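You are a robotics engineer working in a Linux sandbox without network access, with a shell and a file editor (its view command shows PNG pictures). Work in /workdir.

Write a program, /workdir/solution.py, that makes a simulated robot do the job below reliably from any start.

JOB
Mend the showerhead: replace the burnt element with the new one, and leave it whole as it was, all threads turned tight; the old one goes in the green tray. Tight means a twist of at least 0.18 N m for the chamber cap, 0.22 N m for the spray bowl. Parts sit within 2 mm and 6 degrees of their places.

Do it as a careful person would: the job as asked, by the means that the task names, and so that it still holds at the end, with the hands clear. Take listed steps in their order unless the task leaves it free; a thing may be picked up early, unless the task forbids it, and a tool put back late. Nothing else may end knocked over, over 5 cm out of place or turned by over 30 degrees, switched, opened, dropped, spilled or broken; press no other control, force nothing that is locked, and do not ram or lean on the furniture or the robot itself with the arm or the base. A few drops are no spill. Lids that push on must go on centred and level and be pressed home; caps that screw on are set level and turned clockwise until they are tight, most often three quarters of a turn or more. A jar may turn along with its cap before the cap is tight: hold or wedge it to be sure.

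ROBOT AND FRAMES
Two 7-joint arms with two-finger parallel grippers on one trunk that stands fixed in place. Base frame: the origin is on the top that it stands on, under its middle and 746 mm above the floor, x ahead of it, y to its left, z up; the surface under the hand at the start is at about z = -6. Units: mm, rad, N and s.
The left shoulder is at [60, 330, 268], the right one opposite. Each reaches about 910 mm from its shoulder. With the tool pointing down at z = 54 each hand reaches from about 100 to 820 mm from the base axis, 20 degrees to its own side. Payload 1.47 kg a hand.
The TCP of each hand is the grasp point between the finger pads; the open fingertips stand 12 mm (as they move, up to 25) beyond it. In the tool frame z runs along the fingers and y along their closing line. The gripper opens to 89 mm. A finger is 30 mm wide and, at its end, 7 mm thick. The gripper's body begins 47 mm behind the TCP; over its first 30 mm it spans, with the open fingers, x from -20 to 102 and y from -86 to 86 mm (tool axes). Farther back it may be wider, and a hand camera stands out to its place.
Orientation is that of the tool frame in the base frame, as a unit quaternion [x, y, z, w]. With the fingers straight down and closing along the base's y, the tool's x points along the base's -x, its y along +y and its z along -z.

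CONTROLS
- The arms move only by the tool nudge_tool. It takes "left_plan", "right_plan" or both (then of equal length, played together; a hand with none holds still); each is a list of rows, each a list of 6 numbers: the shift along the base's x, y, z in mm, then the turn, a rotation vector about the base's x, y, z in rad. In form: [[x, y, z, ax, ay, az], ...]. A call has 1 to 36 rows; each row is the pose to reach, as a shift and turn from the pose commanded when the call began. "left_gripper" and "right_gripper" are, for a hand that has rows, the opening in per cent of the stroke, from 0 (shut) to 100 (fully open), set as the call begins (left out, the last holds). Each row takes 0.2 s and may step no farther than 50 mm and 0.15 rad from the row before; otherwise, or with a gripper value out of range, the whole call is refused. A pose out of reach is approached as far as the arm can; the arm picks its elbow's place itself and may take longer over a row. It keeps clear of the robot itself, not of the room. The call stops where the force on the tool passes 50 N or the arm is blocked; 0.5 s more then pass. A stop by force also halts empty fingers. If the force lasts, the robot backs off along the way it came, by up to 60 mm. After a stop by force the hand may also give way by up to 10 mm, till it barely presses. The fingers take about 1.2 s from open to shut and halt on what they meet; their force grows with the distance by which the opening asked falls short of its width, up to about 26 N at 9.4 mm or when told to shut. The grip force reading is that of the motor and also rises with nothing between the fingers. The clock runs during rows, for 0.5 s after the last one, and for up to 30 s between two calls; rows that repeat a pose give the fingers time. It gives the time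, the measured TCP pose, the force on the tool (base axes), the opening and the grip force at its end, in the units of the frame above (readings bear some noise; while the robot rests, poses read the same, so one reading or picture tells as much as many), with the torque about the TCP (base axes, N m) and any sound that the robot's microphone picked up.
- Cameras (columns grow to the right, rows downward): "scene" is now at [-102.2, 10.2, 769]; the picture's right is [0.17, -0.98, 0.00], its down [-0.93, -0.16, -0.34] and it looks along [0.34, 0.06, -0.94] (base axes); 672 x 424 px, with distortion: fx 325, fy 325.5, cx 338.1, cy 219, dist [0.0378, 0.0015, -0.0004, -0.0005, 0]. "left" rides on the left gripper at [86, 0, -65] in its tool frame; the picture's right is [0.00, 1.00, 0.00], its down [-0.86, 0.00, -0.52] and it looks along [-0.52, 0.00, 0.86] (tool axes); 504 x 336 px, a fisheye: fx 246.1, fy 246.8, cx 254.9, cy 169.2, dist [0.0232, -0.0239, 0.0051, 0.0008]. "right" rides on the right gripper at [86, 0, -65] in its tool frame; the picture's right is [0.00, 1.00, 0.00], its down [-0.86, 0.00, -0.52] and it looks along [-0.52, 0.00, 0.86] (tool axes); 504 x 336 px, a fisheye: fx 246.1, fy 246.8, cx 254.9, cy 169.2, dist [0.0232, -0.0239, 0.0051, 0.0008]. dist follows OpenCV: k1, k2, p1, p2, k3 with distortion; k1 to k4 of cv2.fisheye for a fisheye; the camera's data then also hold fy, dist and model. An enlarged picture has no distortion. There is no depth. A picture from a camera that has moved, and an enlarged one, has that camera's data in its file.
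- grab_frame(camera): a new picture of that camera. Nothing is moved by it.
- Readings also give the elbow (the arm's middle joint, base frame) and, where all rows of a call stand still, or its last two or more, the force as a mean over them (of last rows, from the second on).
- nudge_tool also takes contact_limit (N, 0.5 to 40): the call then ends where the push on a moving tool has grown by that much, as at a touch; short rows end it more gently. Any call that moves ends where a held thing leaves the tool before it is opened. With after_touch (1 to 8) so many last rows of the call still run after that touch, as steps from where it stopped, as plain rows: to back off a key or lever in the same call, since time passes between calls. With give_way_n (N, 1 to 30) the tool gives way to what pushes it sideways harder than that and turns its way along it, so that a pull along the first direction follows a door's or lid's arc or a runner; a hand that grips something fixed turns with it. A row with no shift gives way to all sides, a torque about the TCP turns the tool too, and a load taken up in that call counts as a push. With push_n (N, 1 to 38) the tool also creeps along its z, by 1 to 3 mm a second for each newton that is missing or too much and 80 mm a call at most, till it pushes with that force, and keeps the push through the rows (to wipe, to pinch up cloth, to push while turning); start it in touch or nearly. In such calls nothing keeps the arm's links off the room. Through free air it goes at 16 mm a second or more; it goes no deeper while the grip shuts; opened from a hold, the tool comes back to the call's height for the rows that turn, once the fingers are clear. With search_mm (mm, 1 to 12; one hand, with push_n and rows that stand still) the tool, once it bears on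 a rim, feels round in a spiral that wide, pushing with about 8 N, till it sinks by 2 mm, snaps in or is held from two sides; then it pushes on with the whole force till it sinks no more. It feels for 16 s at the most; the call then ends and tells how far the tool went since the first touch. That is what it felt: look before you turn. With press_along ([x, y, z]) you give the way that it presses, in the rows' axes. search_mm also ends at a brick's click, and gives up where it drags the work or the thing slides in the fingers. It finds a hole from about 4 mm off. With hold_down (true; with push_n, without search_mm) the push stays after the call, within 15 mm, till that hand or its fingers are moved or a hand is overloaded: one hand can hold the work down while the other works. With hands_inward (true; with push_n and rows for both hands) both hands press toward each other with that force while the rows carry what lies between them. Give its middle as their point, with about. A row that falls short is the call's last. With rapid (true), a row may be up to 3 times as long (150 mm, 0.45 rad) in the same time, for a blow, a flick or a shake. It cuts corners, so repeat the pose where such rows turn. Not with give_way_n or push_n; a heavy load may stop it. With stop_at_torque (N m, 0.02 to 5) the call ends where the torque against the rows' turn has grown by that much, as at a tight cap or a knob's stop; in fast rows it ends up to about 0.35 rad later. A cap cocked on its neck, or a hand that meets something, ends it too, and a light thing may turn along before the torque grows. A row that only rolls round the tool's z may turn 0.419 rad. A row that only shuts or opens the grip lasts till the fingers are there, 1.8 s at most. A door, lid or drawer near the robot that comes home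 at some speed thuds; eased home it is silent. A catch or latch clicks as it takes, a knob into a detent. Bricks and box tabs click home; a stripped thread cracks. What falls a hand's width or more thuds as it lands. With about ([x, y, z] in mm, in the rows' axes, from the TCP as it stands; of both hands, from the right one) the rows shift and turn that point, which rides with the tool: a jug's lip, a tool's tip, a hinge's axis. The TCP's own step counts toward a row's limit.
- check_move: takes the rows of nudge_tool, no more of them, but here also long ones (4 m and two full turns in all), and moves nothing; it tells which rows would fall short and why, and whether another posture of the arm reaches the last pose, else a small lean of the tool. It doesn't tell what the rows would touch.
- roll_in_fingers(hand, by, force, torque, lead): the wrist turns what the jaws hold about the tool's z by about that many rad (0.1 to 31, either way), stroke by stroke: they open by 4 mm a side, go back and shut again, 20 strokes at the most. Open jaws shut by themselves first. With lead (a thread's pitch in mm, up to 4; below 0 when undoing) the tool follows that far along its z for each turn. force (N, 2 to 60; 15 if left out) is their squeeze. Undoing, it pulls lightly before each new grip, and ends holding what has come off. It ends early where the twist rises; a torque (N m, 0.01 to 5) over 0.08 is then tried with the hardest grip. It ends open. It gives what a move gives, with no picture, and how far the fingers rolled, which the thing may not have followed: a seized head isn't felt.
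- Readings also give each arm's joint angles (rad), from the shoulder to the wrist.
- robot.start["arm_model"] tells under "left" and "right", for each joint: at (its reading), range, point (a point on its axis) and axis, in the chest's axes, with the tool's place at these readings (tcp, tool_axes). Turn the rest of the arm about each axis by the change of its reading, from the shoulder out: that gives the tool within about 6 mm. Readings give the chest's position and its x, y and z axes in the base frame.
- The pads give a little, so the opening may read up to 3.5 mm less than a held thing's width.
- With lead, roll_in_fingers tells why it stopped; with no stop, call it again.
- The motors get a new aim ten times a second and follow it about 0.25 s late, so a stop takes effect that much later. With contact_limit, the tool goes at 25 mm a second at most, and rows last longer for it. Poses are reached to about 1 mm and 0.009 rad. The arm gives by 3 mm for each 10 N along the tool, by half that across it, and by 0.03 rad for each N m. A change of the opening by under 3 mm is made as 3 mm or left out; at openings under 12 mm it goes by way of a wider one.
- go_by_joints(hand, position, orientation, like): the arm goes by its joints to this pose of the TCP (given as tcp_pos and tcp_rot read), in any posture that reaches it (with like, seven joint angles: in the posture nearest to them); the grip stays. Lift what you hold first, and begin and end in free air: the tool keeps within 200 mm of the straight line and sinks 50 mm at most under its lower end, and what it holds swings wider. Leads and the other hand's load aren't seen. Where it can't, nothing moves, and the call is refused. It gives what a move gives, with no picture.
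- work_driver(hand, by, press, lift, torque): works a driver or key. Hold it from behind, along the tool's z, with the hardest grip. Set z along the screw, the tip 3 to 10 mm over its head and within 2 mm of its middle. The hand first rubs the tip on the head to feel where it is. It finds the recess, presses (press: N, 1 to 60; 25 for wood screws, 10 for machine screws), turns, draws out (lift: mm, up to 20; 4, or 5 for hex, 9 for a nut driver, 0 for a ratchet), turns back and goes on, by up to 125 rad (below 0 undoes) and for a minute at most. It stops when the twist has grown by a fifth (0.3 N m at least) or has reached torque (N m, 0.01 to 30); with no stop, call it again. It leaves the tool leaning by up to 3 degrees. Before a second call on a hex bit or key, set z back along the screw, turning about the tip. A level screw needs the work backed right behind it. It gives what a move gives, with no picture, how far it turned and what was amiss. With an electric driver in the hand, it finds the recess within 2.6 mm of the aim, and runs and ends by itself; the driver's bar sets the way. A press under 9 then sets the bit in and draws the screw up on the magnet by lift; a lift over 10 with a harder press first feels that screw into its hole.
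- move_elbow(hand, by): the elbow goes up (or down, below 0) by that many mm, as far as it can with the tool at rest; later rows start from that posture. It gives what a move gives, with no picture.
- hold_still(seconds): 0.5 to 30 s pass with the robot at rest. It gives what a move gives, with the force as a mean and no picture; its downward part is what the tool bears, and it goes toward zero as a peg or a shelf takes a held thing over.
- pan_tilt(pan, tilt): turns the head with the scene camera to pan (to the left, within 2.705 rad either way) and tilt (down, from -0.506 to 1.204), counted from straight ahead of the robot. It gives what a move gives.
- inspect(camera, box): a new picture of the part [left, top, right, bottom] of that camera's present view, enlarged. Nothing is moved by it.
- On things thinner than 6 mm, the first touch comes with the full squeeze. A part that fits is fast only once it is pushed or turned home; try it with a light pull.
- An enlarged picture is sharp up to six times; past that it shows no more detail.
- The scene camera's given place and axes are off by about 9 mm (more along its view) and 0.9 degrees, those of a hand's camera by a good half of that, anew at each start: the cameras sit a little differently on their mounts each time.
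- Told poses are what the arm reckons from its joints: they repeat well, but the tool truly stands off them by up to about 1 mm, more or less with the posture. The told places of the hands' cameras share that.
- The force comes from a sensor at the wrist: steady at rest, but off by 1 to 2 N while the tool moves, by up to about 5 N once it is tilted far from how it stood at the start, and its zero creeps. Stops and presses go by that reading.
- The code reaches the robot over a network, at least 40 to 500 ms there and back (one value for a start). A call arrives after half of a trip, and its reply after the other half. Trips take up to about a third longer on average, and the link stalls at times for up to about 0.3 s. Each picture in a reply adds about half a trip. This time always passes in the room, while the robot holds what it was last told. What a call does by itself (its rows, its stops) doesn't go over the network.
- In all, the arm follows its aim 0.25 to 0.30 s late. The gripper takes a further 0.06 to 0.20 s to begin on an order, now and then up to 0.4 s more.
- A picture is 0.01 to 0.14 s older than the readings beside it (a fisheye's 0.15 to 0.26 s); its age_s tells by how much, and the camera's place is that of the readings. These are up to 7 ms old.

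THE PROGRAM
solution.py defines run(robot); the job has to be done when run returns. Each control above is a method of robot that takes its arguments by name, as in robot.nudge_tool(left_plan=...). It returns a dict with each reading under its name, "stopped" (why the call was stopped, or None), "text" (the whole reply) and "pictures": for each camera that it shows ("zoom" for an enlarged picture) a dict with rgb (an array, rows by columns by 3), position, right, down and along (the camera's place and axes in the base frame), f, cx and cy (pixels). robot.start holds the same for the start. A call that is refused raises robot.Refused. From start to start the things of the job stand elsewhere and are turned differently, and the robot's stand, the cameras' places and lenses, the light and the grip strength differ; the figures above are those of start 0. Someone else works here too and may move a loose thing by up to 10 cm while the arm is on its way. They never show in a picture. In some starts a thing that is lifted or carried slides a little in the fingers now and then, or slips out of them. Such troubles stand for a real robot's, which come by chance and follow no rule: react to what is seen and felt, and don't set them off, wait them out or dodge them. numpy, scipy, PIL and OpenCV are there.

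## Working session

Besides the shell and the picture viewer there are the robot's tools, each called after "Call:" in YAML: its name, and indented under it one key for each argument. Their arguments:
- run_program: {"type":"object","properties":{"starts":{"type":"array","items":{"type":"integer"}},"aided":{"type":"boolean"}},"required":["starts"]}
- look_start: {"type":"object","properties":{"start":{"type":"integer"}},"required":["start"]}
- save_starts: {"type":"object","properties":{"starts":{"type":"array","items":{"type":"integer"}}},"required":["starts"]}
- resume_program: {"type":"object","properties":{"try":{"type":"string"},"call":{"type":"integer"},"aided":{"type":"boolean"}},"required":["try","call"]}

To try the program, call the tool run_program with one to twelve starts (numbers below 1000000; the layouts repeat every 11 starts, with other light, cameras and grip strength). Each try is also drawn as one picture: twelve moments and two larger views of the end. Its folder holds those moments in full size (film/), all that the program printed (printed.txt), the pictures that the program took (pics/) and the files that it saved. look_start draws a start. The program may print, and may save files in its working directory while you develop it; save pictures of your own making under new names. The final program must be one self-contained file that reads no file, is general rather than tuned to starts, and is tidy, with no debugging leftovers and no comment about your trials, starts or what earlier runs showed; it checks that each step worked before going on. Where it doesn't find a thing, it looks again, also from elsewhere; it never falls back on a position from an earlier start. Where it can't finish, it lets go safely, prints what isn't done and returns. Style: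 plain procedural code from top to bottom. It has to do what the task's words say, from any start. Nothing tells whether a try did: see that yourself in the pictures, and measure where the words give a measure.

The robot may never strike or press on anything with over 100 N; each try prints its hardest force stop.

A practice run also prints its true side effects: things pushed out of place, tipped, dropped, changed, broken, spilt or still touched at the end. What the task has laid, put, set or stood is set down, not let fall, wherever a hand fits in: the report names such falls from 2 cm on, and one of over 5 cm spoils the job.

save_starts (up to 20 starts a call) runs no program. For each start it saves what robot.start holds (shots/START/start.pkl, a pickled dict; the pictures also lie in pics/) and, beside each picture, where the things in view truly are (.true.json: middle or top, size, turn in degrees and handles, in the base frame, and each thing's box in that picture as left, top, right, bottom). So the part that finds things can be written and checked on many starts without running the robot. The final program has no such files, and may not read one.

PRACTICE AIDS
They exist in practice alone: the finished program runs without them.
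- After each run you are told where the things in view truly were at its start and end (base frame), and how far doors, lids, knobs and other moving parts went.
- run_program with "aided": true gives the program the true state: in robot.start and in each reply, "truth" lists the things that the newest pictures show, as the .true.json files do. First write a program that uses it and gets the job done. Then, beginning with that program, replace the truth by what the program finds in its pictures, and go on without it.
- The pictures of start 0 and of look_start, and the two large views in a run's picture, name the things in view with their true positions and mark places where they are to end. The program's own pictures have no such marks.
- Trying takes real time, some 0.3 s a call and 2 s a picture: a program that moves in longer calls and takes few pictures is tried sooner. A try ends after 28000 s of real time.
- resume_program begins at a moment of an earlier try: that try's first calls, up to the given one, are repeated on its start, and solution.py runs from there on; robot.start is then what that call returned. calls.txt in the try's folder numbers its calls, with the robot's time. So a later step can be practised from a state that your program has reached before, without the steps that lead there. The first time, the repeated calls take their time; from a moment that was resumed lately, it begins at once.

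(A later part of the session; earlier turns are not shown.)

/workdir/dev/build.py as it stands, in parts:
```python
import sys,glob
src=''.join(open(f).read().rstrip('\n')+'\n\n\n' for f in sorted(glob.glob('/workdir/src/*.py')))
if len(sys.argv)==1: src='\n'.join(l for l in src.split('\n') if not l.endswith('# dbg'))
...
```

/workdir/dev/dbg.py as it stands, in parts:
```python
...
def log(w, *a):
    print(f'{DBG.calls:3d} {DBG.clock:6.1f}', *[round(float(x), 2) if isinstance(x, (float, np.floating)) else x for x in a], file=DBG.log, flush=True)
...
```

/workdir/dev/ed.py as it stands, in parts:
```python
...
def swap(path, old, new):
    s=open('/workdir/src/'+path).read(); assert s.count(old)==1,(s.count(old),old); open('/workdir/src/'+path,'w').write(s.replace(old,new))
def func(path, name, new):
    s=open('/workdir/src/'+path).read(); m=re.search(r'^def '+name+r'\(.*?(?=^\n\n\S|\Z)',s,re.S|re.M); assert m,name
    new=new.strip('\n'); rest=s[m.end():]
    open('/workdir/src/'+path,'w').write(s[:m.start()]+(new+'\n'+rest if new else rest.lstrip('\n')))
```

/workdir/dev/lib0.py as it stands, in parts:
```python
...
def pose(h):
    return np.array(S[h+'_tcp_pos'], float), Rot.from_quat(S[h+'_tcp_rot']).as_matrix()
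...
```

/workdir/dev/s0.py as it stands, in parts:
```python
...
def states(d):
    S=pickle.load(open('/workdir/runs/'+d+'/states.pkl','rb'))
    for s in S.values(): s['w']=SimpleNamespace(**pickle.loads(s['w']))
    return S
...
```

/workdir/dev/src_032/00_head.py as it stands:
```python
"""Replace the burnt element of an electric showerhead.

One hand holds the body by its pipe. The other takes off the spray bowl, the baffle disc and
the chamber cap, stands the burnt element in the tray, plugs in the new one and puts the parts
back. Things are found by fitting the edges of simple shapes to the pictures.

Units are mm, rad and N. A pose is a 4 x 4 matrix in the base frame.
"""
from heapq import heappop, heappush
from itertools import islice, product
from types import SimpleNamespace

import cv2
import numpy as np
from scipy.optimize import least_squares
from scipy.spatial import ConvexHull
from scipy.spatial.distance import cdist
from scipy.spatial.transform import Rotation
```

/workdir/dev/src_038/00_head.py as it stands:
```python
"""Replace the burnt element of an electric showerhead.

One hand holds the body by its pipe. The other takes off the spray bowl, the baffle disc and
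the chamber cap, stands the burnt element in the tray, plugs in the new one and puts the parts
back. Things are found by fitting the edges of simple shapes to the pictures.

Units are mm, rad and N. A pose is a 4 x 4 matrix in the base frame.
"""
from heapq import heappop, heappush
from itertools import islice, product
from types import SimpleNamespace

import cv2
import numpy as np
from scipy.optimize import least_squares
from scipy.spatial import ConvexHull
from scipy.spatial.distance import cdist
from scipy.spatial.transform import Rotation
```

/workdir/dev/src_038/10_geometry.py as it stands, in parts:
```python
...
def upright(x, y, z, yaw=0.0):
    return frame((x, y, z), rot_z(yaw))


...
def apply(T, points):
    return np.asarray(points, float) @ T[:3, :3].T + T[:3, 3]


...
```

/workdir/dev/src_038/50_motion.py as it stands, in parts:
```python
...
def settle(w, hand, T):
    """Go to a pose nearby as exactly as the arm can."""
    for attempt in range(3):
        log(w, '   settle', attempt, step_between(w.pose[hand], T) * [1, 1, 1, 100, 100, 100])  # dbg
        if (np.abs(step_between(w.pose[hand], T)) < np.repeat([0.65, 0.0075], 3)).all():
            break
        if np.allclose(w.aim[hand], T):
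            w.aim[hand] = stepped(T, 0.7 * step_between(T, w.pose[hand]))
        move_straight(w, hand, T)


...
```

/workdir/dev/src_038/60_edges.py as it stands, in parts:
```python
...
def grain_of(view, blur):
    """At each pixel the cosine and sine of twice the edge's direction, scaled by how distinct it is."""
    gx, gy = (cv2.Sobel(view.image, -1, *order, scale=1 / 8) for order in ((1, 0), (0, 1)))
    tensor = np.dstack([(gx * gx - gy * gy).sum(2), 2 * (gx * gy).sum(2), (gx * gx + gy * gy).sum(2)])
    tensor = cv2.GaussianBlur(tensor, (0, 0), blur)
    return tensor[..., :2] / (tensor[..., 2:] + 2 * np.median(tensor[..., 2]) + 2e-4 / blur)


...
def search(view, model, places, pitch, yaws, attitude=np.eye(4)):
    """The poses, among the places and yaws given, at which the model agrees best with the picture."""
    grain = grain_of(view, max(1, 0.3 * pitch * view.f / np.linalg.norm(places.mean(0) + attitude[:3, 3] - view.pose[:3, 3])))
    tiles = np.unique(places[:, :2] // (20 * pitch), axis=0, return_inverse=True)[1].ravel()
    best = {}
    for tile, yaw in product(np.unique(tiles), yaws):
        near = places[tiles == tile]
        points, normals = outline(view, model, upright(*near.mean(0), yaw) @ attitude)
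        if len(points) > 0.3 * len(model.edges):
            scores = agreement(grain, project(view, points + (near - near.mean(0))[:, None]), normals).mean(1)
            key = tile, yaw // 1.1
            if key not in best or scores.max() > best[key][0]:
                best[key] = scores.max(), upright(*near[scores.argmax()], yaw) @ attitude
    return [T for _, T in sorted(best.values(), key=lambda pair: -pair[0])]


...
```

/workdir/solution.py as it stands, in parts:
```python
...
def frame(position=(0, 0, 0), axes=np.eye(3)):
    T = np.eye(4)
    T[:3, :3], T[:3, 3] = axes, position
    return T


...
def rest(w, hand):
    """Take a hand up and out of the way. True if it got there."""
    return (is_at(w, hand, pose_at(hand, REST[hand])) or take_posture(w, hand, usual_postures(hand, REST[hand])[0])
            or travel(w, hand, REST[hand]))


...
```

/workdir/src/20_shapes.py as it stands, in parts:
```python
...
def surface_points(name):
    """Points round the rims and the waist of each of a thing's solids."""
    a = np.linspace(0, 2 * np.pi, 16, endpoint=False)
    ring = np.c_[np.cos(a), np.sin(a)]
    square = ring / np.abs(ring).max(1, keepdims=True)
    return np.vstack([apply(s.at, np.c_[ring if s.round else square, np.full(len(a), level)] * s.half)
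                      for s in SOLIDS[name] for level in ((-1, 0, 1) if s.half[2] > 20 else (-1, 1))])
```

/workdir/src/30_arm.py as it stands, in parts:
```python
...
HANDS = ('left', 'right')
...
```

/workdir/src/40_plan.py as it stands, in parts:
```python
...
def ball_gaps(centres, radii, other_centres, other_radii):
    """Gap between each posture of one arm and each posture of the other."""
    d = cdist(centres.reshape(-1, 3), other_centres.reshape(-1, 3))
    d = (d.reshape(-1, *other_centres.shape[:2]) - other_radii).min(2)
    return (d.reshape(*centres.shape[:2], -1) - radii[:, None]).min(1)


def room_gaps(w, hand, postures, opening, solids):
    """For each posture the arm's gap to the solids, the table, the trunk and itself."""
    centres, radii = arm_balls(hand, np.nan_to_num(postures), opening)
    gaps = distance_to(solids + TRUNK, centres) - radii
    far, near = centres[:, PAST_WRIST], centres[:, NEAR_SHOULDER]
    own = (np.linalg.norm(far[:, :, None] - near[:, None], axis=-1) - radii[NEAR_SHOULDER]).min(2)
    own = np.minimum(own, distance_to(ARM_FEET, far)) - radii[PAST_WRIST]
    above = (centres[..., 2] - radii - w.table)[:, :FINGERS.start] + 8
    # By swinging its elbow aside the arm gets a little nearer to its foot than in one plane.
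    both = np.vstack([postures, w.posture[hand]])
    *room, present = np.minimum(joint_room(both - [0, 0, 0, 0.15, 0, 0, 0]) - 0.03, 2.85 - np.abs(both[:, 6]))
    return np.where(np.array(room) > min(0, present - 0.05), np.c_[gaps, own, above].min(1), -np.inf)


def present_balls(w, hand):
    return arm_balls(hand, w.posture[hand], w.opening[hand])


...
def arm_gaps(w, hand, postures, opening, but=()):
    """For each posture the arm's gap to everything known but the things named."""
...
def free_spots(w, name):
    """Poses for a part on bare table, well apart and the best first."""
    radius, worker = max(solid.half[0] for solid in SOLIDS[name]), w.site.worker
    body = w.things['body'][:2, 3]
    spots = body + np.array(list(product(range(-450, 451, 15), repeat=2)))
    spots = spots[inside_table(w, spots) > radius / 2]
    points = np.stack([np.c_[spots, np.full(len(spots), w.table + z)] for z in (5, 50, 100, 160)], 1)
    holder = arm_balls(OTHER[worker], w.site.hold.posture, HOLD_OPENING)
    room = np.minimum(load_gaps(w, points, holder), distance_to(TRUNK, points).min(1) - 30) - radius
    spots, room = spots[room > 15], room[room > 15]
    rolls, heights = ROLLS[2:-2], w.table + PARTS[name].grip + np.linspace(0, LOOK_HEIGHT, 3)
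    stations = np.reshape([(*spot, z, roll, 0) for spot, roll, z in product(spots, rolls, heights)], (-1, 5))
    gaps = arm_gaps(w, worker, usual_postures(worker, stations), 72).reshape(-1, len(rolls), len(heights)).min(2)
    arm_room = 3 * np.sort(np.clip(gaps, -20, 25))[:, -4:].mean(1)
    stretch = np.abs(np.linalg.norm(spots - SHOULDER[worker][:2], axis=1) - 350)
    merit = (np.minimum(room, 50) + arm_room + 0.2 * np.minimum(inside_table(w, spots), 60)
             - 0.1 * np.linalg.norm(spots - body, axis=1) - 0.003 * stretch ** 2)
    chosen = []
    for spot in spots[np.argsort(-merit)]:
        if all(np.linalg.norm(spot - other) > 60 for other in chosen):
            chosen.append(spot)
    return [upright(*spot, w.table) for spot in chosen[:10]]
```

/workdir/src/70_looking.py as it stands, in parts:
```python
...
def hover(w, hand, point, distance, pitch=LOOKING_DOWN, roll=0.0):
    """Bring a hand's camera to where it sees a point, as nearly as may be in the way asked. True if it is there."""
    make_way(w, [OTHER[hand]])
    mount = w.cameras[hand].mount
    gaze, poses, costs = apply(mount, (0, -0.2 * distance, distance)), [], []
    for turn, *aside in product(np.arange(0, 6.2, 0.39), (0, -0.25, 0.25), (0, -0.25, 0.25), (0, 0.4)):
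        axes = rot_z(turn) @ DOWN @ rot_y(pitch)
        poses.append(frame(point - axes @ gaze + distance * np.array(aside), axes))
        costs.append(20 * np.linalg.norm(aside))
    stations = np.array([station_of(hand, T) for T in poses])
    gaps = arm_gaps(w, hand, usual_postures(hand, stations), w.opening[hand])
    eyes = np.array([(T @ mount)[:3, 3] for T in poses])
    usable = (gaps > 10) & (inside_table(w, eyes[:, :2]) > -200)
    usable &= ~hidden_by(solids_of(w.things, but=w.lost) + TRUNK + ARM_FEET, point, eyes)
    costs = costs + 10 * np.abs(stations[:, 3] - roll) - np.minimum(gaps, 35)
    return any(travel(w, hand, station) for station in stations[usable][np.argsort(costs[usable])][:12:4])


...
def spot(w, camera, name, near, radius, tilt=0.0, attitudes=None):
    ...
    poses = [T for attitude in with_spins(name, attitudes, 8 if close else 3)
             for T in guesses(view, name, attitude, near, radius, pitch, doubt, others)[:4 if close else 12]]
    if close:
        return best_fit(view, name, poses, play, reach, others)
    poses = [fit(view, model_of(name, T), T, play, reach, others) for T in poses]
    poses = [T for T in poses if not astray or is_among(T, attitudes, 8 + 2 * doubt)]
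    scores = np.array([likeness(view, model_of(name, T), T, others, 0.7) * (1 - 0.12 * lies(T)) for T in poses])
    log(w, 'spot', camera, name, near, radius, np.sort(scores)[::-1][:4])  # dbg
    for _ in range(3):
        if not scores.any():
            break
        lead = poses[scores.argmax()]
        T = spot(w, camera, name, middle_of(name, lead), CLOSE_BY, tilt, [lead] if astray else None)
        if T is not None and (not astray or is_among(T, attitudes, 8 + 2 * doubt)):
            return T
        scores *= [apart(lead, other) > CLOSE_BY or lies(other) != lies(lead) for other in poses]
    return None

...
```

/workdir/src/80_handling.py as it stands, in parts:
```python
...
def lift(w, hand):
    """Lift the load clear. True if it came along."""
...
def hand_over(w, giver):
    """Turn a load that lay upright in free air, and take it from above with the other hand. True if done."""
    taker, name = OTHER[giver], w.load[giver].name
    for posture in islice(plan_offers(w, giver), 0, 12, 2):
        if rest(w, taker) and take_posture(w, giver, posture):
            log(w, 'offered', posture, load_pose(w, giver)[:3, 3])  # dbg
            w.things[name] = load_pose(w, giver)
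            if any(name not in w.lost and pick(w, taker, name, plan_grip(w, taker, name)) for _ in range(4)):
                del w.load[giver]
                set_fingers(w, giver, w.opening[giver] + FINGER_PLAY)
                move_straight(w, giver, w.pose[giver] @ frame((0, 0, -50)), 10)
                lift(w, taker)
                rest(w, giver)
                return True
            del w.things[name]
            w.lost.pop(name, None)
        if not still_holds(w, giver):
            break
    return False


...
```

View /workdir/runs/040_start79/film.png

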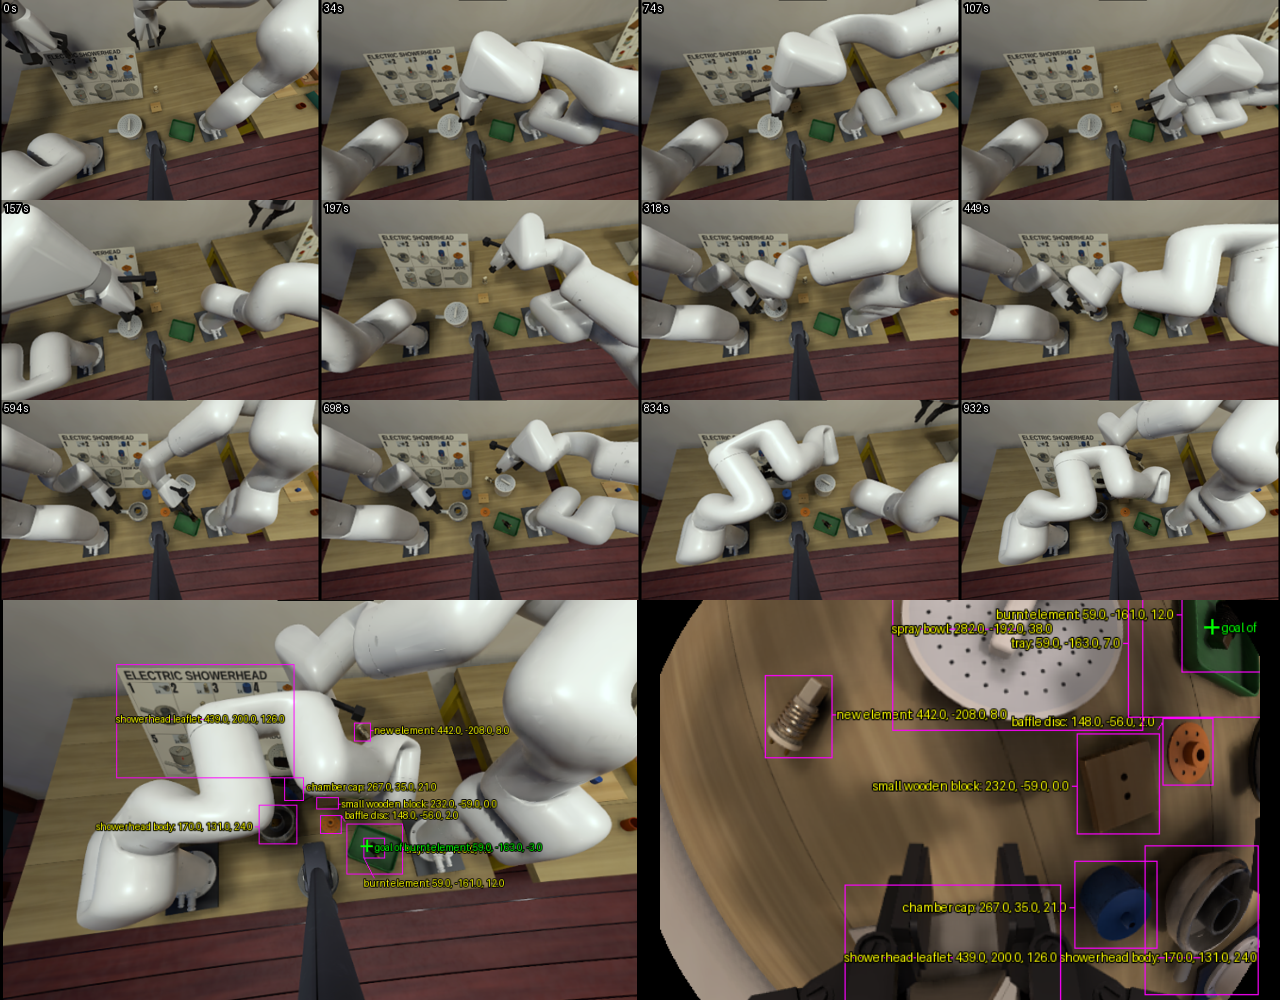

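```bash
cd /workdir && cat dev/s0.py && cat > /tmp/q.py <<'E'
exec(open('/workdir/dev/s0.py').read())
S=states('040_start79')
for c in sorted(S):
    if c>=425:
        w=S[c]['w']
        print(c,S[c]['control'],[round(float(arm_gaps(w,h,w.posture[h][None],w.opening[h])[0])) if np.isfinite(arm_gaps(w,h,w.posture[h][None],w.opening[h])[0]) else 'inf' for h in HANDS], 'between',round(ball_gaps(*present_balls(w,'left'),*present_balls(w,'right'))[0,0]), w.posture['left'], w.pose['right'][:3,3].round())
E
python3 /tmp/q.py
```

```text
exec(open('/workdir/dev/vlib.py').read())
def states(d):
    S=pickle.load(open('/workdir/runs/'+d+'/states.pkl','rb'))
    for s in S.values(): s['w']=SimpleNamespace(**pickle.loads(s['w']))
    return S
def show(S,a,b,hand):
    for c in range(a,b+1):
        if c in S:
            s=S[c]; w=s['w']; like=s['arguments'].get('like')
            print(c,s['control'][:5],w.posture[hand],w.pose[hand][:3,3].round(),'tilt',round(180-np.degrees(tilt_of(w.pose[hand]))),'gap',arm_gaps(w,hand,w.posture[hand][None],w.opening[hand]).round(), '' if like is None else np.abs(JOINT_SENSE[hand]*like-w.posture[hand]).max().round(2))
def why(w,hand,st,opening,skip=()):
    q=usual_postures(hand,np.array([above(np.array(st,float),h) for h in (0,30,60)])); c,r=arm_balls(hand,np.nan_to_num(q),opening)
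    out={}
    for n,sol in [(n,solids_of({n:T})) for n,T in w.things.items() if n not in skip]+[('trunk',TRUNK),('unk',w.unknown)]:
        g=(distance_to(sol,c)-r).min(0); out[n]=(round(float(g.min())),int(g.argmin())) if sol else (99,0)
    out['self']=(float(room_gaps(w,hand,q,opening,[]).min().round()),); out['other']=(round(float(ball_gaps(c,r,*present_balls(w,OTHER[hand])).min())),)
    print('  ',hand,np.array(st).round(2),q[0],{k:v for k,v in out.items() if v[0]<8})
425 go_by_joints [80, 82] between 82 [-1.61  0.75  0.66  1.58  0.3   2.51 -2.48] [339.  16. 479.]
426 go_by_joints [80, 107] between 126 [-1.61  0.75  0.66  1.59  0.3   2.51 -2.48] [ 365. -100.  581.]
427 go_by_joints [80, 40] between 112 [-1.61  0.75  0.66  1.58  0.3   2.51 -2.48] [ 407. -324.  499.]
428 go_by_joints [80, 103] between 103 [-1.61  0.75  0.66  1.59  0.3   2.51 -2.48] [ 311. -499.  401.]
429 go_by_joints [35, 35] between 35 [-1.52  0.66  0.18  1.84  0.51  2.22 -2.74] [ 311. -499.  401.]
430 nudge_tool [-14, 35] between 35 [-1.52  0.66  0.18  1.84  0.51  2.22 -2.74] [ 310. -500.  400.]
431 go_by_joints [-14, 37] between 37 [-1.52  0.66  0.18  1.84  0.51  2.22 -2.74] [ 374. -411.  389.]
432 go_by_joints [-14, 17] between 56 [-1.52  0.66  0.18  1.84  0.51  2.22 -2.74] [ 402. -298.  375.]
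433 go_by_joints [-14, 63] between 83 [-1.52  0.66  0.18  1.84  0.51  2.22 -2.74] [ 389. -175.  358.]
434 go_by_joints [-14, 93] between 93 [-1.52  0.66  0.18  1.84  0.51  2.22 -2.74] [332. -60. 340.]
435 go_by_joints [-14, 60] between 60 [-1.52  0.66  0.18  1.84  0.51  2.22 -2.74] [315.  -5. 335.]
436 go_by_joints [-14, 33] between 33 [-1.52  0.66  0.18  1.84  0.51  2.22 -2.74] [287.  52. 324.]
437 go_by_joints [-14, 10] between 10 [-1.52  0.66  0.18  1.84  0.51  2.22 -2.74] [243. 108. 305.]
440 nudge_tool [-15, 24] between 24 [-1.52  0.66  0.18  1.84  0.51  2.22 -2.74] [244. 105. 289.]
441 nudge_tool [-15, 1] between 9 [-1.52  0.66  0.18  1.84  0.51  2.22 -2.74] [244. 105. 253.]
442 nudge_tool [-15, -6] between 7 [-1.52  0.66  0.18  1.84  0.51  2.22 -2.74] [243. 106. 245.]
443 nudge_tool [-15, -6] between 7 [-1.52  0.66  0.18  1.84  0.51  2.22 -2.74] [243. 106. 245.]
444 nudge_tool [-15, -7] between 11 [-1.52  0.66  0.18  1.84  0.51  2.22 -2.74] [243. 106. 245.]
445 nudge_tool [-9, 13] between 13 [-1.52  0.66  0.18  1.85  0.51  2.22 -2.74] [243. 106. 245.]
446 nudge_tool [28, 28] between 28 [-1.54  0.8   0.17  1.62  0.5   2.31 -2.7 ] [243. 106. 245.]
447 nudge_tool [7, 7] between 7 [-1.54  0.8   0.17  1.62  0.5   2.31 -2.7 ] [244. 106. 293.]
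448 go_by_joints [40, 40] between 40 [-1.54  0.8   0.17  1.62  0.5   2.31 -2.7 ] [334.  50. 329.]
449 go_by_joints [32, 36] between 41 [-1.54  0.8   0.17  1.62  0.5   2.31 -2.7 ] [352.  11. 259.]
450 go_by_joints [40, 36] between 40 [-1.54  0.8   0.17  1.62  0.5   2.31 -2.7 ] [361. -35. 195.]
451 go_by_joints [41, 41] between 41 [-1.54  0.8   0.17  1.62  0.5   2.31 -2.7 ] [359. -84. 138.]
455 nudge_tool [40, 40] between 40 [-1.54  0.8   0.17  1.62  0.5   2.31 -2.7 ] [357. -87. 143.]
457 nudge_tool [30, 26] between 30 [-1.54  0.8   0.17  1.62  0.5   2.31 -2.7 ] [357. -87.  77.]
458 nudge_tool [26, 22] between 26 [-1.54  0.8   0.17  1.62  0.5   2.31 -2.7 ] [357. -87.  68.]
459 nudge_tool [26, -2] between 26 [-1.54  0.8   0.17  1.62  0.5   2.31 -2.7 ] [357. -87.  68.]
460 nudge_tool [41, 41] between 41 [-1.54  0.8   0.17  1.62  0.5   2.31 -2.7 ] [357. -87. 127.]
```

```bash
cd /workdir && cat > /tmp/e.py <<'E'
exec(open('/workdir/dev/ed.py').read())
swap('80_handling.py', """                lift(w, taker)
                rest(w, giver)
                return True
""", """                lift(w, taker)
                if not rest(w, giver):
                    rest(w, taker)
                    rest(w, giver)
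                return True
""")
swap('00_head.py', '''the chamber cap, stands the burnt element in the tray, plugs in the new one and puts the parts
back. Things are found by fitting the edges of simple shapes to the pictures.

Units are mm, rad and N. A pose is a 4 x 4 matrix in the base frame.
''', '''the chamber cap, lays the burnt element in the tray, plugs in the new one and puts the parts
back. Things are found by fitting the edges of simple shapes to the pictures. A part that has
slipped or been moved is looked for anew; one that lies is righted by passing it from hand to hand.

Units are mm, rad and N. A pose is a 4 x 4 matrix in the base frame. The record w, made in run,
holds all that is known of the robot and the things.
''')
swap('60_edges.py', """    grain = grain_of(view, max(1, 0.3 * pitch * view.f / np.linalg.norm(places.mean(0) + attitude[:3, 3] - view.pose[:3, 3])))
""", """    distance = np.linalg.norm(places.mean(0) + attitude[:3, 3] - view.pose[:3, 3])
    grain = grain_of(view, max(1, 0.3 * pitch * view.f / distance))
""")
E
python3 /tmp/e.py; cat dev/ed.py; python3 dev/build.py; awk 'length>120{print FILENAME": "FNR": "length}' solution.py; python3 -m pyflakes solution.py 2>&1 | head; cat > /tmp/u.py <<'E'
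import ast,re,collections
src=open('/workdir/solution.py').read(); t=ast.parse(src)
names=[]
for n in t.body:
    if isinstance(n,ast.FunctionDef): names.append(n.name)
    elif isinstance(n,ast.Assign):
        for x in ast.walk(n.targets[0]):
            if isinstance(x,ast.Name): names.append(x.id)
    elif isinstance(n,(ast.Import,ast.ImportFrom)): names+=[a.asname or a.name for a in n.names]
loads=collections.Counter(x.id for x in ast.walk(t) if isinstance(x,ast.Name) and isinstance(x.ctx,ast.Load))
print('unused',[n for n in names if not loads[n]])
for f in ast.walk(t):
    if isinstance(f,ast.FunctionDef):
        st={x.id for x in ast.walk(f) if isinstance(x,ast.Name) and isinstance(x.ctx,ast.Store)}|{a.arg for a in f.args.args}
        ld={x.id for x in ast.walk(f) if isinstance(x,ast.Name) and isinstance(x.ctx,ast.Load)}
        if st-ld-{'_'}: print(f.name,'unused local',st-ld-{'_'})
        if st&set(names): print(f.name,'shadows',st&set(names))
E
python3 /tmp/u.py
```

```text
import re
def swap(path, old, new):
    s=open('/workdir/src/'+path).read(); assert s.count(old)==1,(s.count(old),old); open('/workdir/src/'+path,'w').write(s.replace(old,new))
def func(path, name, new):
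    s=open('/workdir/src/'+path).read(); m=re.search(r'^def '+name+r'\(.*?(?=^\n\n\S|\Z)',s,re.S|re.M); assert m,name
    new=new.strip('\n'); rest=s[m.end():]
    open('/workdir/src/'+path,'w').write(s[:m.start()]+(new+'\n'+rest if new else rest.lstrip('\n')))
2127 lines
python3.13: No module named pyflakes
unused ['to_step', 'run']
surface_points shadows {'ring'}
room_gaps shadows {'above'}
free_spots shadows {'spot'}
settle unused local {'attempt'}
fit shadows {'play'}
hover shadows {'mount'}
best_fit shadows {'play'}
spot shadows {'play'}
measure_load shadows {'play'}
```

```bash
cd /workdir && cat > /tmp/e.py <<'E'
exec(open('/workdir/dev/ed.py').read())
import glob,re
func('10_geometry.py','to_step','')
swap('20_shapes.py', """    ring = np.c_[np.cos(a), np.sin(a)]
    square = ring / np.abs(ring).max(1, keepdims=True)
    return np.vstack([apply(s.at, np.c_[ring if s.round""", """    circle = np.c_[np.cos(a), np.sin(a)]
    square = circle / np.abs(circle).max(1, keepdims=True)
    return np.vstack([apply(s.at, np.c_[circle if s.round""")
swap('40_plan.py', "    above = (centres[..., 2] - radii - w.table)", "    over_table = (centres[..., 2] - radii - w.table)")
swap('40_plan.py', "np.c_[gaps, own, above]", "np.c_[gaps, own, over_table]")
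swap('40_plan.py', "[(*spot, z, roll, 0) for spot, roll, z in", "[(*xy, z, roll, 0) for xy, roll, z in")
swap('40_plan.py', """    for spot in spots[np.argsort(-merit)]:
        if all(np.linalg.norm(spot - other) > 60 for other in chosen):
            chosen.append(spot)
    return [upright(*spot, w.table) for spot in chosen[:10]]""", """    for xy in spots[np.argsort(-merit)]:
        if all(np.linalg.norm(xy - other) > 60 for other in chosen):
            chosen.append(xy)
    return [upright(*xy, w.table) for xy in chosen[:10]]""")
swap('50_motion.py', "    for attempt in range(3):\n        log(w, '   settle', attempt,", "    for _ in range(3):\n        log(w, '   settle', _,")
swap('70_looking.py', """    mount = w.cameras[hand].mount
    gaze, poses, costs = apply(mount,""", """    camera = w.cameras[hand]
    gaze, poses, costs = apply(camera.mount,""")
swap('70_looking.py', "(T @ mount)[:3, 3]", "(T @ camera.mount)[:3, 3]")
for f in glob.glob('/workdir/src/*.py'):
    s=open(f).read(); s=re.sub(r'\bplay\(w, hand', 'glide(w, hand', s); open(f,'w').write(s)
E
python3 /tmp/e.py; grep -n "to_step\|play(" dev/dbg.py dev/topple.py dev/vlib.py dev/drop.py dev/plan.py dev/lean.py; python3 dev/build.py; python3 /tmp/u.py; awk 'length>120{print FILENAME": "FNR": "length}' solution.py; grep -n "dbg\|log(" solution.py | head; sed -n 1,30p solution.py
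```

```text
2123 lines
unused ['run']
1172:    image = cv2.GaussianBlur(np.log(picture['rgb'].astype(np.float32) + 25), (0, 0), 0.8)
"""Replace the burnt element of an electric showerhead.

One hand holds the body by its pipe. The other takes off the spray bowl, the baffle disc and
the chamber cap, lays the burnt element in the tray, plugs in the new one and puts the parts
back. Things are found by fitting the edges of simple shapes to the pictures. A part that has
slipped or been moved is looked for anew; one that lies is righted by passing it from hand to hand.

Units are mm, rad and N. A pose is a 4 x 4 matrix in the base frame. The record w, made in run,
holds all that is known of the robot and the things.
"""
from heapq import heappop, heappush
from itertools import islice, product
from types import SimpleNamespace

import cv2
import numpy as np
from scipy.optimize import least_squares
from scipy.spatial import ConvexHull
from scipy.spatial.distance import cdist
from scipy.spatial.transform import Rotation


# ---------------------------------------------------------------- geometry

DOWN = np.diag([1.0, -1.0, -1.0])


def wrap(angle, period=2 * np.pi):
    return (angle + period / 2) % period - period / 2
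```

Call:
run_program:
  starts: [88,89,90,91,92,93,94,95,96,97,98]

```text
start 88: the program ran to its end; ended at 660 s after 383 calls; force stops 0; side effects: none; picture: runs/041_start88/film.png
truly, at the start (base frame, mm): showerhead body middle [184.0, 90.0, 30.0], turned -102.0 degrees; new element middle [287.0, 79.0, 30.0], turned -155.0 degrees; spray bowl middle [176.0, 53.0, 89.0], turned -102.0 degrees; green tray top [107.0, -146.0, 3.0], turned -124.0 degrees; showerhead leaflet middle [458.0, 41.0, 132.0], turned -102.0 degrees; small wooden block middle [236.0, -103.0, 6.0], turned -97.0 degrees; tray middle [107.0, -146.0, 13.0], turned -124.0 degrees
truly, at the end (base frame, mm): showerhead body middle [182.0, 90.0, 30.0], turned -103.0 degrees; new element middle [173.0, 53.0, 57.0], turned -103.0 degrees; spray bowl middle [173.0, 53.0, 89.0], turned -99.0 degrees; burnt element middle [104.0, -143.0, 17.0], turned -103.0 degrees; green tray top [107.0, -140.0, 3.0], turned -126.0 degrees
The showerhead is mended.

start 89: the program ran to its end; ended at 916 s after 470 calls; force stops 0; side effects: none; picture: runs/041_start89/film.png
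truly, at the start (base frame, mm): showerhead body middle [159.0, 169.0, 23.0], turned -87.0 degrees; new element middle [149.0, -9.0, 23.0], turned -130.0 degrees; spray bowl middle [162.0, 130.0, 82.0], turned -87.0 degrees; green tray top [42.0, -146.0, -4.0], turned -136.0 degrees; showerhead leaflet middle [465.0, 109.0, 125.0], turned -105.0 degrees; small wooden block middle [224.0, -88.0, -1.0], turned -97.0 degrees
truly, at the end (base frame, mm): showerhead body middle [161.0, 169.0, 23.0], turned -89.0 degrees; spray bowl middle [162.0, 131.0, 82.0], turned -85.0 degrees; burnt element middle [40.0, -147.0, 11.0], turned -71.0 degrees; green tray top [42.0, -146.0, -4.0], turned -136.0 degrees
The showerhead is mended.

start 90: the program ran to its end; ended at 958 s after 541 calls; force stops 0; side effects: none; picture: runs/041_start90/film.png
truly, at the start (base frame, mm): showerhead body middle [137.0, 131.0, 24.0], turned -102.0 degrees; new element middle [341.0, -84.0, 24.0], turned 23.0 degrees; spray bowl middle [129.0, 94.0, 83.0], turned -102.0 degrees; green tray top [60.0, -163.0, -3.0], turned -120.0 degrees; showerhead leaflet middle [439.0, 200.0, 126.0], turned -97.0 degrees; small wooden block middle [233.0, -58.0, 0.0], turned -92.0 degrees
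truly, at the end (base frame, mm): showerhead body middle [136.0, 132.0, 24.0], turned -103.0 degrees; new element middle [127.0, 95.0, 51.0], turned 77.0 degrees; spray bowl middle [127.0, 95.0, 83.0], turned -101.0 degrees; burnt element middle [61.0, -158.0, 12.0], turned -52.0 degrees; green tray top [59.0, -163.0, -3.0], turned -120.0 degrees
The showerhead is mended.

start 91: the program ran to its end; ended at 794 s after 474 calls; force stops 0; side effects: none; picture: runs/041_start91/film.png
truly, at the start (base frame, mm): showerhead body middle [125.0, 134.0, 25.0], turned -89.0 degrees; new element middle [141.0, -9.0, 25.0], turned -161.0 degrees; spray bowl middle [126.0, 96.0, 83.0], turned -89.0 degrees; green tray top [9.0, -147.0, -2.0], turned -94.0 degrees; showerhead leaflet middle [460.0, 124.0, 126.0], turned -100.0 degrees; small wooden block middle [204.0, -76.0, 1.0], turned -96.0 degrees
truly, at the end (base frame, mm): showerhead body middle [124.0, 136.0, 25.0], turned -88.0 degrees; spray bowl middle [125.0, 97.0, 84.0], turned -88.0 degrees; burnt element middle [2.0, -145.0, 12.0], turned 103.0 degrees; green tray top [6.0, -141.0, -2.0], turned -95.0 degrees
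The showerhead is mended.

start 92: the program ran to its end; ended at 1181 s after 613 calls; force stops 0; side effects: none; picture: runs/041_start92/film.png
truly, at the start (base frame, mm): showerhead body middle [223.0, 275.0, 29.0], turned -137.0 degrees; new element middle [370.0, -56.0, 29.0], turned -91.0 degrees; spray bowl middle [194.0, 249.0, 88.0], turned -137.0 degrees; green tray top [139.0, -124.0, 2.0], turned -92.0 degrees; showerhead leaflet middle [484.0, 226.0, 131.0], turned -95.0 degrees; small wooden block middle [246.0, 11.0, 5.0], turned -96.0 degrees; tray middle [139.0, -124.0, 12.0], turned -92.0 degrees
truly, at the end (base frame, mm): showerhead body middle [224.0, 275.0, 29.0], turned -138.0 degrees; new element middle [195.0, 250.0, 56.0], turned -139.0 degrees; spray bowl middle [195.0, 249.0, 88.0], turned -137.0 degrees; burnt element middle [139.0, -122.0, 17.0], turned -91.0 degrees; green tray top [139.0, -124.0, 2.0], turned -92.0 degrees
The showerhead is mended.

start 93: the program ran to its end; ended at 788 s after 425 calls; force stops 0; side effects: none; picture: runs/041_start93/film.png
truly, at the start (base frame, mm): showerhead body middle [172.0, 202.0, 30.0], turned -88.0 degrees; new element middle [44.0, 118.0, 30.0], turned -129.0 degrees; spray bowl middle [174.0, 164.0, 88.0], turned -88.0 degrees; green tray top [86.0, -144.0, 3.0], turned -62.0 degrees; showerhead leaflet middle [424.0, 138.0, 131.0], turned -78.0 degrees; small wooden block middle [205.0, -11.0, 6.0], turned -96.0 degrees
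truly, at the end (base frame, mm): showerhead body middle [174.0, 203.0, 30.0], turned -87.0 degrees; new element middle [176.0, 165.0, 57.0], turned -88.0 degrees; spray bowl middle [176.0, 165.0, 88.0], turned -88.0 degrees; burnt element middle [84.0, -150.0, 17.0], turned -82.0 degrees; green tray top [86.0, -146.0, 3.0], turned -61.0 degrees
The showerhead is mended.

start 94: the program ran to its end; ended at 782 s after 463 calls; force stops 0; side effects: none; picture: runs/041_start94/film.png
truly, at the start (base frame, mm): showerhead body middle [176.0, 152.0, 30.0], turned -60.0 degrees; new element middle [178.0, 2.0, 30.0], turned 89.0 degrees; spray bowl middle [195.0, 118.0, 89.0], turned -60.0 degrees; green tray top [50.0, -175.0, 3.0], turned -119.0 degrees; showerhead leaflet middle [443.0, -52.0, 132.0], turned -92.0 degrees; small wooden block middle [236.0, -142.0, 6.0], turned -93.0 degrees
truly, at the end (base frame, mm): showerhead body middle [174.0, 151.0, 30.0], turned -60.0 degrees; new element middle [194.0, 118.0, 57.0], turned 119.0 degrees; spray bowl middle [194.0, 118.0, 89.0], turned -63.0 degrees; burnt element middle [45.0, -173.0, 18.0], turned -77.0 degrees; green tray top [49.0, -174.0, 3.0], turned -119.0 degrees
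The showerhead is mended.

start 95: the program ran to its end; ended at 846 s after 463 calls; force stops 0; side effects: none; picture: runs/041_start95/film.png
truly, at the start (base frame, mm): showerhead body middle [165.0, 142.0, 25.0], turned -52.0 degrees; new element middle [104.0, -15.0, 25.0], turned 155.0 degrees; spray bowl middle [189.0, 111.0, 84.0], turned -52.0 degrees; green tray top [74.0, -152.0, -2.0], turned -104.0 degrees; showerhead leaflet middle [388.0, 128.0, 127.0], turned -88.0 degrees; small wooden block middle [213.0, -25.0, 1.0], turned -88.0 degrees; tray middle [74.0, -152.0, 8.0], turned -104.0 degrees
truly, at the end (base frame, mm): showerhead body middle [164.0, 141.0, 25.0], turned -53.0 degrees; spray bowl middle [187.0, 110.0, 84.0], turned -54.0 degrees; burnt element middle [76.0, -151.0, 13.0], turned 99.0 degrees; green tray top [75.0, -152.0, -2.0], turned -104.0 degrees
The bowl slipped out of the right hand.
The showerhead is mended.

start 96: the program ran to its end; ended at 892 s after 440 calls; force stops 0; side effects: none; picture: runs/041_start96/film.png
truly, at the start (base frame, mm): showerhead body middle [104.0, 179.0, 24.0], turned -88.0 degrees; new element middle [193.0, 37.0, 24.0], turned 49.0 degrees; spray bowl middle [106.0, 140.0, 82.0], turned -88.0 degrees; green tray top [85.0, -127.0, -3.0], turned -86.0 degrees; showerhead leaflet middle [385.0, 37.0, 125.0], turned -85.0 degrees; small wooden block middle [213.0, -81.0, 0.0], turned -84.0 degrees
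truly, at the end (base frame, mm): showerhead body middle [121.0, 173.0, 24.0], turned -99.0 degrees; new element middle [115.0, 135.0, 51.0], turned 81.0 degrees; spray bowl middle [114.0, 135.0, 82.0], turned -99.0 degrees; burnt element middle [82.0, -127.0, 11.0], turned 94.0 degrees; green tray top [85.0, -130.0, -3.0], turned -86.0 degrees
The showerhead is mended.

start 97: the program ran to its end; ended at 1879 s after 528 calls; force stops 0; side effects: none; picture: runs/041_start97/film.png
truly, at the start (base frame, mm): showerhead body middle [122.0, -173.0, 29.0], turned -91.0 degrees; new element middle [229.0, -469.0, 29.0], turned 48.0 degrees; spray bowl middle [121.0, -211.0, 88.0], turned -91.0 degrees; green tray top [90.0, -531.0, 2.0], turned -89.0 degrees; showerhead leaflet middle [433.0, -107.0, 131.0], turned -78.0 degrees
truly, at the end (base frame, mm): showerhead body middle [156.0, -111.0, 29.0], turned -92.0 degrees; new element middle [351.0, -295.0, 21.0], turned 94.0 degrees; baffle disc middle [277.0, -194.0, 7.0], turned -112.0 degrees; chamber cap middle [276.0, -101.0, 26.0], turned 68.0 degrees; spray bowl middle [336.0, -406.0, 43.0], turned 90.0 degrees; burnt element middle [97.0, -529.0, 16.0], turned 73.0 degrees; green tray top [92.0, -525.0, 2.0], turned -88.0 degrees; small wooden block middle [209.0, -362.0, 5.0], turned -94.0 degrees
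Stopped: neither hand has room to take the new element.
Not done: plug in the new element, screw the chamber cap tight, put back the baffle disc, screw the spray bowl tight.

start 98: the program ran to its end; ended at 763 s after 474 calls; force stops 0; side effects: none; picture: runs/041_start98/film.png
truly, at the start (base frame, mm): showerhead body middle [147.0, -132.0, 27.0], turned 90.0 degrees; new element middle [140.0, 18.0, 27.0], turned 32.0 degrees; spray bowl middle [147.0, -93.0, 85.0], turned 90.0 degrees; green tray top [193.0, 136.0, 0.0], turned 55.0 degrees; tray middle [193.0, 136.0, 10.0], turned 55.0 degrees
truly, at the end (base frame, mm): showerhead body middle [148.0, -132.0, 27.0], turned 90.0 degrees; new element middle [149.0, -94.0, 54.0], turned 90.0 degrees; spray bowl middle [148.0, -93.0, 85.0], turned 93.0 degrees; burnt element middle [198.0, 133.0, 14.0], turned -57.0 degrees; green tray top [193.0, 136.0, 0.0], turned 55.0 degrees
The showerhead is mended.
```

View /workdir/runs/041_start97/film.png

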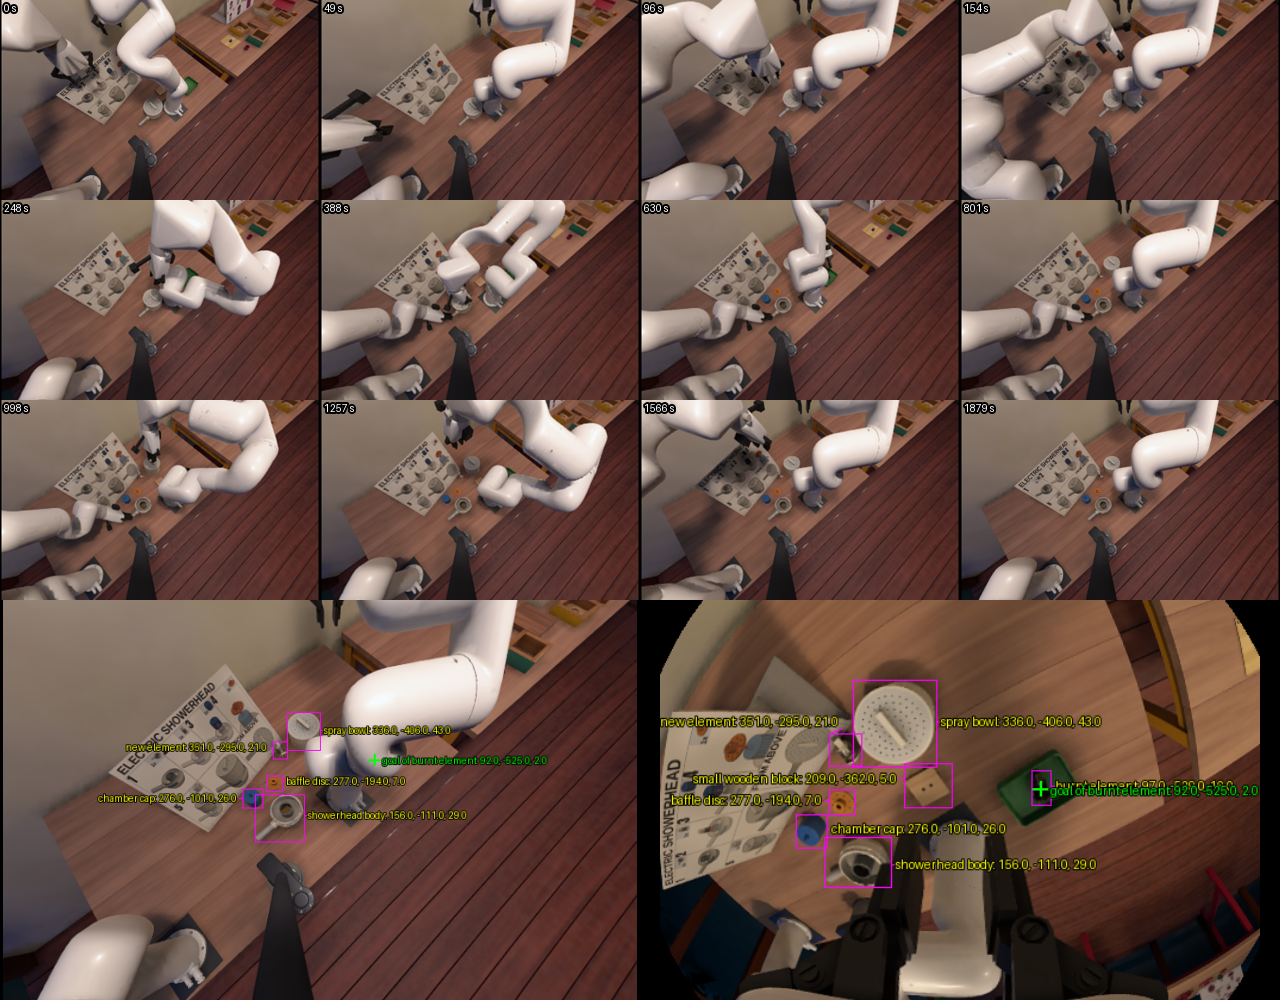

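```bash
cd /workdir && cp solution.py dev/good_041.py && ls runs/041_start97 runs/041_start97/pics | head -30; ls runs/041_start97/pics | wc -l; sed -n '300,530p' runs/041_start97/calls.txt | cut -c1-110 | awk 'NR%1==0' | head -240
```

```text
runs/041_start97:
calls.txt
film
film.png
pics
printed.txt
solution.py

runs/041_start97/pics:
000_left.json
000_left.png
000_right.json
000_right.png
000_scene.json
000_scene.png
013_zoom.json
013_zoom.png
014_zoom.json
014_zoom.png
015_zoom.json
015_zoom.png
016_zoom.json
016_zoom.png
018_zoom.json
018_zoom.png
019_zoom.json
019_zoom.png
024_zoom.json
024_zoom.png
025_zoom.json
352
300 609.9 s nudge_tool
301 615.4 s nudge_tool
302 616.6 s nudge_tool
303 617.0 s inspect
304 621.5 s nudge_tool
305 622.7 s nudge_tool
306 623.9 s nudge_tool
307 626.6 s nudge_tool
308 628.0 s nudge_tool
309 630.2 s nudge_tool
310 630.8 s check_move
311 636.2 s nudge_tool
312 640.6 s nudge_tool
313 641.0 s inspect
314 642.0 s inspect
315 643.4 s nudge_tool
316 644.3 s check_move
317 649.7 s nudge_tool
318 651.8 s nudge_tool
319 652.1 s inspect
320 653.7 s nudge_tool
321 655.1 s nudge_tool
322 657.9 s nudge_tool
323 659.7 s nudge_tool
324 661.3 s nudge_tool
325 663.1 s nudge_tool
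326 665.5 s nudge_tool
327 666.1 s check_move
328 671.5 s nudge_tool
329 671.9 s inspect
330 674.1 s check_move
331 678.1 s nudge_tool
332 678.5 s inspect
333 679.9 s nudge_tool
334 684.6 s nudge_tool
335 687.5 s nudge_tool
336 689.0 s nudge_tool
337 691.3 s nudge_tool
338 691.8 s inspect
339 693.3 s nudge_tool
340 693.7 s check_move
341 695.3 s nudge_tool
342 695.8 s inspect
343 696.6 s inspect
344 704.7 s inspect
345 714.6 s inspect
346 723.3 s inspect
347 737.3 s inspect
348 750.8 s inspect
349 760.6 s go_by_joints
350 763.1 s go_by_joints
351 763.5 s inspect
352 772.3 s inspect
353 780.0 s inspect
354 801.4 s inspect
355 819.9 s inspect
356 826.3 s check_move
357 831.3 s nudge_tool
358 831.7 s inspect
359 843.2 s check_move
360 846.8 s nudge_tool
361 847.2 s inspect
362 859.3 s inspect
363 871.5 s inspect
364 872.4 s check_move
365 877.6 s nudge_tool
366 878.1 s inspect
367 895.8 s inspect
368 903.0 s go_by_joints
369 904.8 s go_by_joints
370 906.5 s go_by_joints
371 908.2 s go_by_joints
372 908.6 s inspect
373 920.2 s inspect
374 929.1 s go_by_joints
375 931.3 s go_by_joints
376 933.7 s go_by_joints
377 936.1 s go_by_joints
378 936.5 s inspect
379 948.0 s inspect
380 955.4 s inspect
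381 974.6 s inspect
382 978.9 s inspect
383 989.5 s inspect
384 990.3 s inspect
385 998.2 s go_by_joints
386 1000.0 s go_by_joints
387 1001.6 s go_by_joints
388 1003.3 s go_by_joints
389 1004.9 s nudge_tool
390 1007.3 s nudge_tool
391 1007.9 s check_move
392 1013.5 s nudge_tool
393 1016.8 s nudge_tool
394 1018.5 s go_by_joints
395 1020.1 s go_by_joints
396 1021.8 s go_by_joints
397 1023.5 s go_by_joints
398 1023.9 s inspect
399 1032.6 s inspect
400 1038.9 s check_move
401 1044.4 s nudge_tool
402 1048.1 s nudge_tool
403 1048.5 s inspect
404 1061.6 s check_move
405 1063.2 s nudge_tool
406 1063.6 s inspect
407 1076.8 s inspect
408 1085.7 s go_by_joints
409 1087.3 s go_by_joints
410 1089.1 s go_by_joints
411 1089.7 s check_move
412 1095.1 s nudge_tool
413 1099.0 s nudge_tool
414 1099.5 s inspect
415 1112.6 s check_move
416 1114.3 s nudge_tool
417 1114.7 s inspect
418 1127.4 s inspect
419 1134.1 s inspect
420 1141.5 s inspect
421 1162.4 s inspect
422 1168.0 s inspect
423 1173.7 s inspect
424 1187.8 s inspect
425 1190.9 s inspect
426 1202.7 s inspect
427 1203.5 s inspect
428 1206.3 s go_by_joints
429 1208.7 s go_by_joints
430 1209.1 s inspect
431 1228.4 s inspect
432 1231.1 s inspect
433 1250.2 s inspect
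434 1256.5 s inspect
435 1263.0 s inspect
436 1281.4 s inspect
437 1288.5 s check_move
438 1291.9 s nudge_tool
439 1292.3 s inspect
440 1303.8 s inspect
441 1309.8 s inspect
442 1315.9 s check_move
443 1320.2 s nudge_tool
444 1320.7 s inspect
445 1332.2 s inspect
446 1338.9 s inspect
447 1345.4 s go_by_joints
448 1347.1 s go_by_joints
449 1348.7 s go_by_joints
450 1350.2 s go_by_joints
451 1350.7 s check_move
452 1356.2 s nudge_tool
453 1359.8 s nudge_tool
454 1360.2 s inspect
455 1371.6 s inspect
456 1377.6 s check_move
457 1381.4 s nudge_tool
458 1381.7 s inspect
459 1393.4 s inspect
460 1399.4 s inspect
461 1409.9 s inspect
462 1410.7 s inspect
463 1417.0 s inspect
464 1425.0 s go_by_joints
465 1426.8 s go_by_joints
466 1429.3 s go_by_joints
467 1430.9 s go_by_joints
468 1433.0 s go_by_joints
469 1434.6 s go_by_joints
470 1435.2 s check_move
471 1439.3 s nudge_tool
472 1439.7 s inspect
473 1451.3 s inspect
474 1457.3 s inspect
475 1463.2 s check_move
476 1467.6 s nudge_tool
477 1468.1 s inspect
478 1480.3 s inspect
479 1486.7 s inspect
480 1491.9 s inspect
481 1500.7 s go_by_joints
482 1502.7 s go_by_joints
483 1503.2 s check_move
484 1509.5 s nudge_tool
485 1513.7 s nudge_tool
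486 1514.1 s inspect
487 1526.2 s check_move
488 1530.5 s nudge_tool
489 1531.0 s inspect
490 1544.9 s go_by_joints
491 1546.9 s go_by_joints
492 1547.4 s inspect
493 1566.4 s inspect
494 1584.2 s inspect
495 1601.9 s inspect
496 1608.6 s inspect
497 1614.5 s inspect
498 1626.0 s go_by_joints
499 1627.6 s go_by_joints
500 1629.2 s go_by_joints
501 1630.9 s go_by_joints
502 1633.4 s go_by_joints
503 1633.9 s inspect
504 1657.6 s inspect
505 1663.0 s inspect
506 1686.7 s inspect
507 1693.5 s inspect
508 1706.3 s inspect
509 1727.8 s inspect
510 1729.3 s inspect
511 1734.7 s inspect
512 1746.3 s inspect
513 1753.6 s inspect
514 1754.4 s inspect
515 1760.2 s inspect
516 1782.3 s inspect
517 1805.1 s inspect
518 1805.8 s inspect
519 1811.2 s inspect
520 1817.2 s inspect
521 1840.8 s inspect
522 1847.1 s check_move
523 1852.5 s nudge_tool
524 1856.3 s nudge_tool
525 1856.9 s inspect
526 1868.2 s inspect
527 1876.7 s go_by_joints
528 1878.6 s go_by_joints
```

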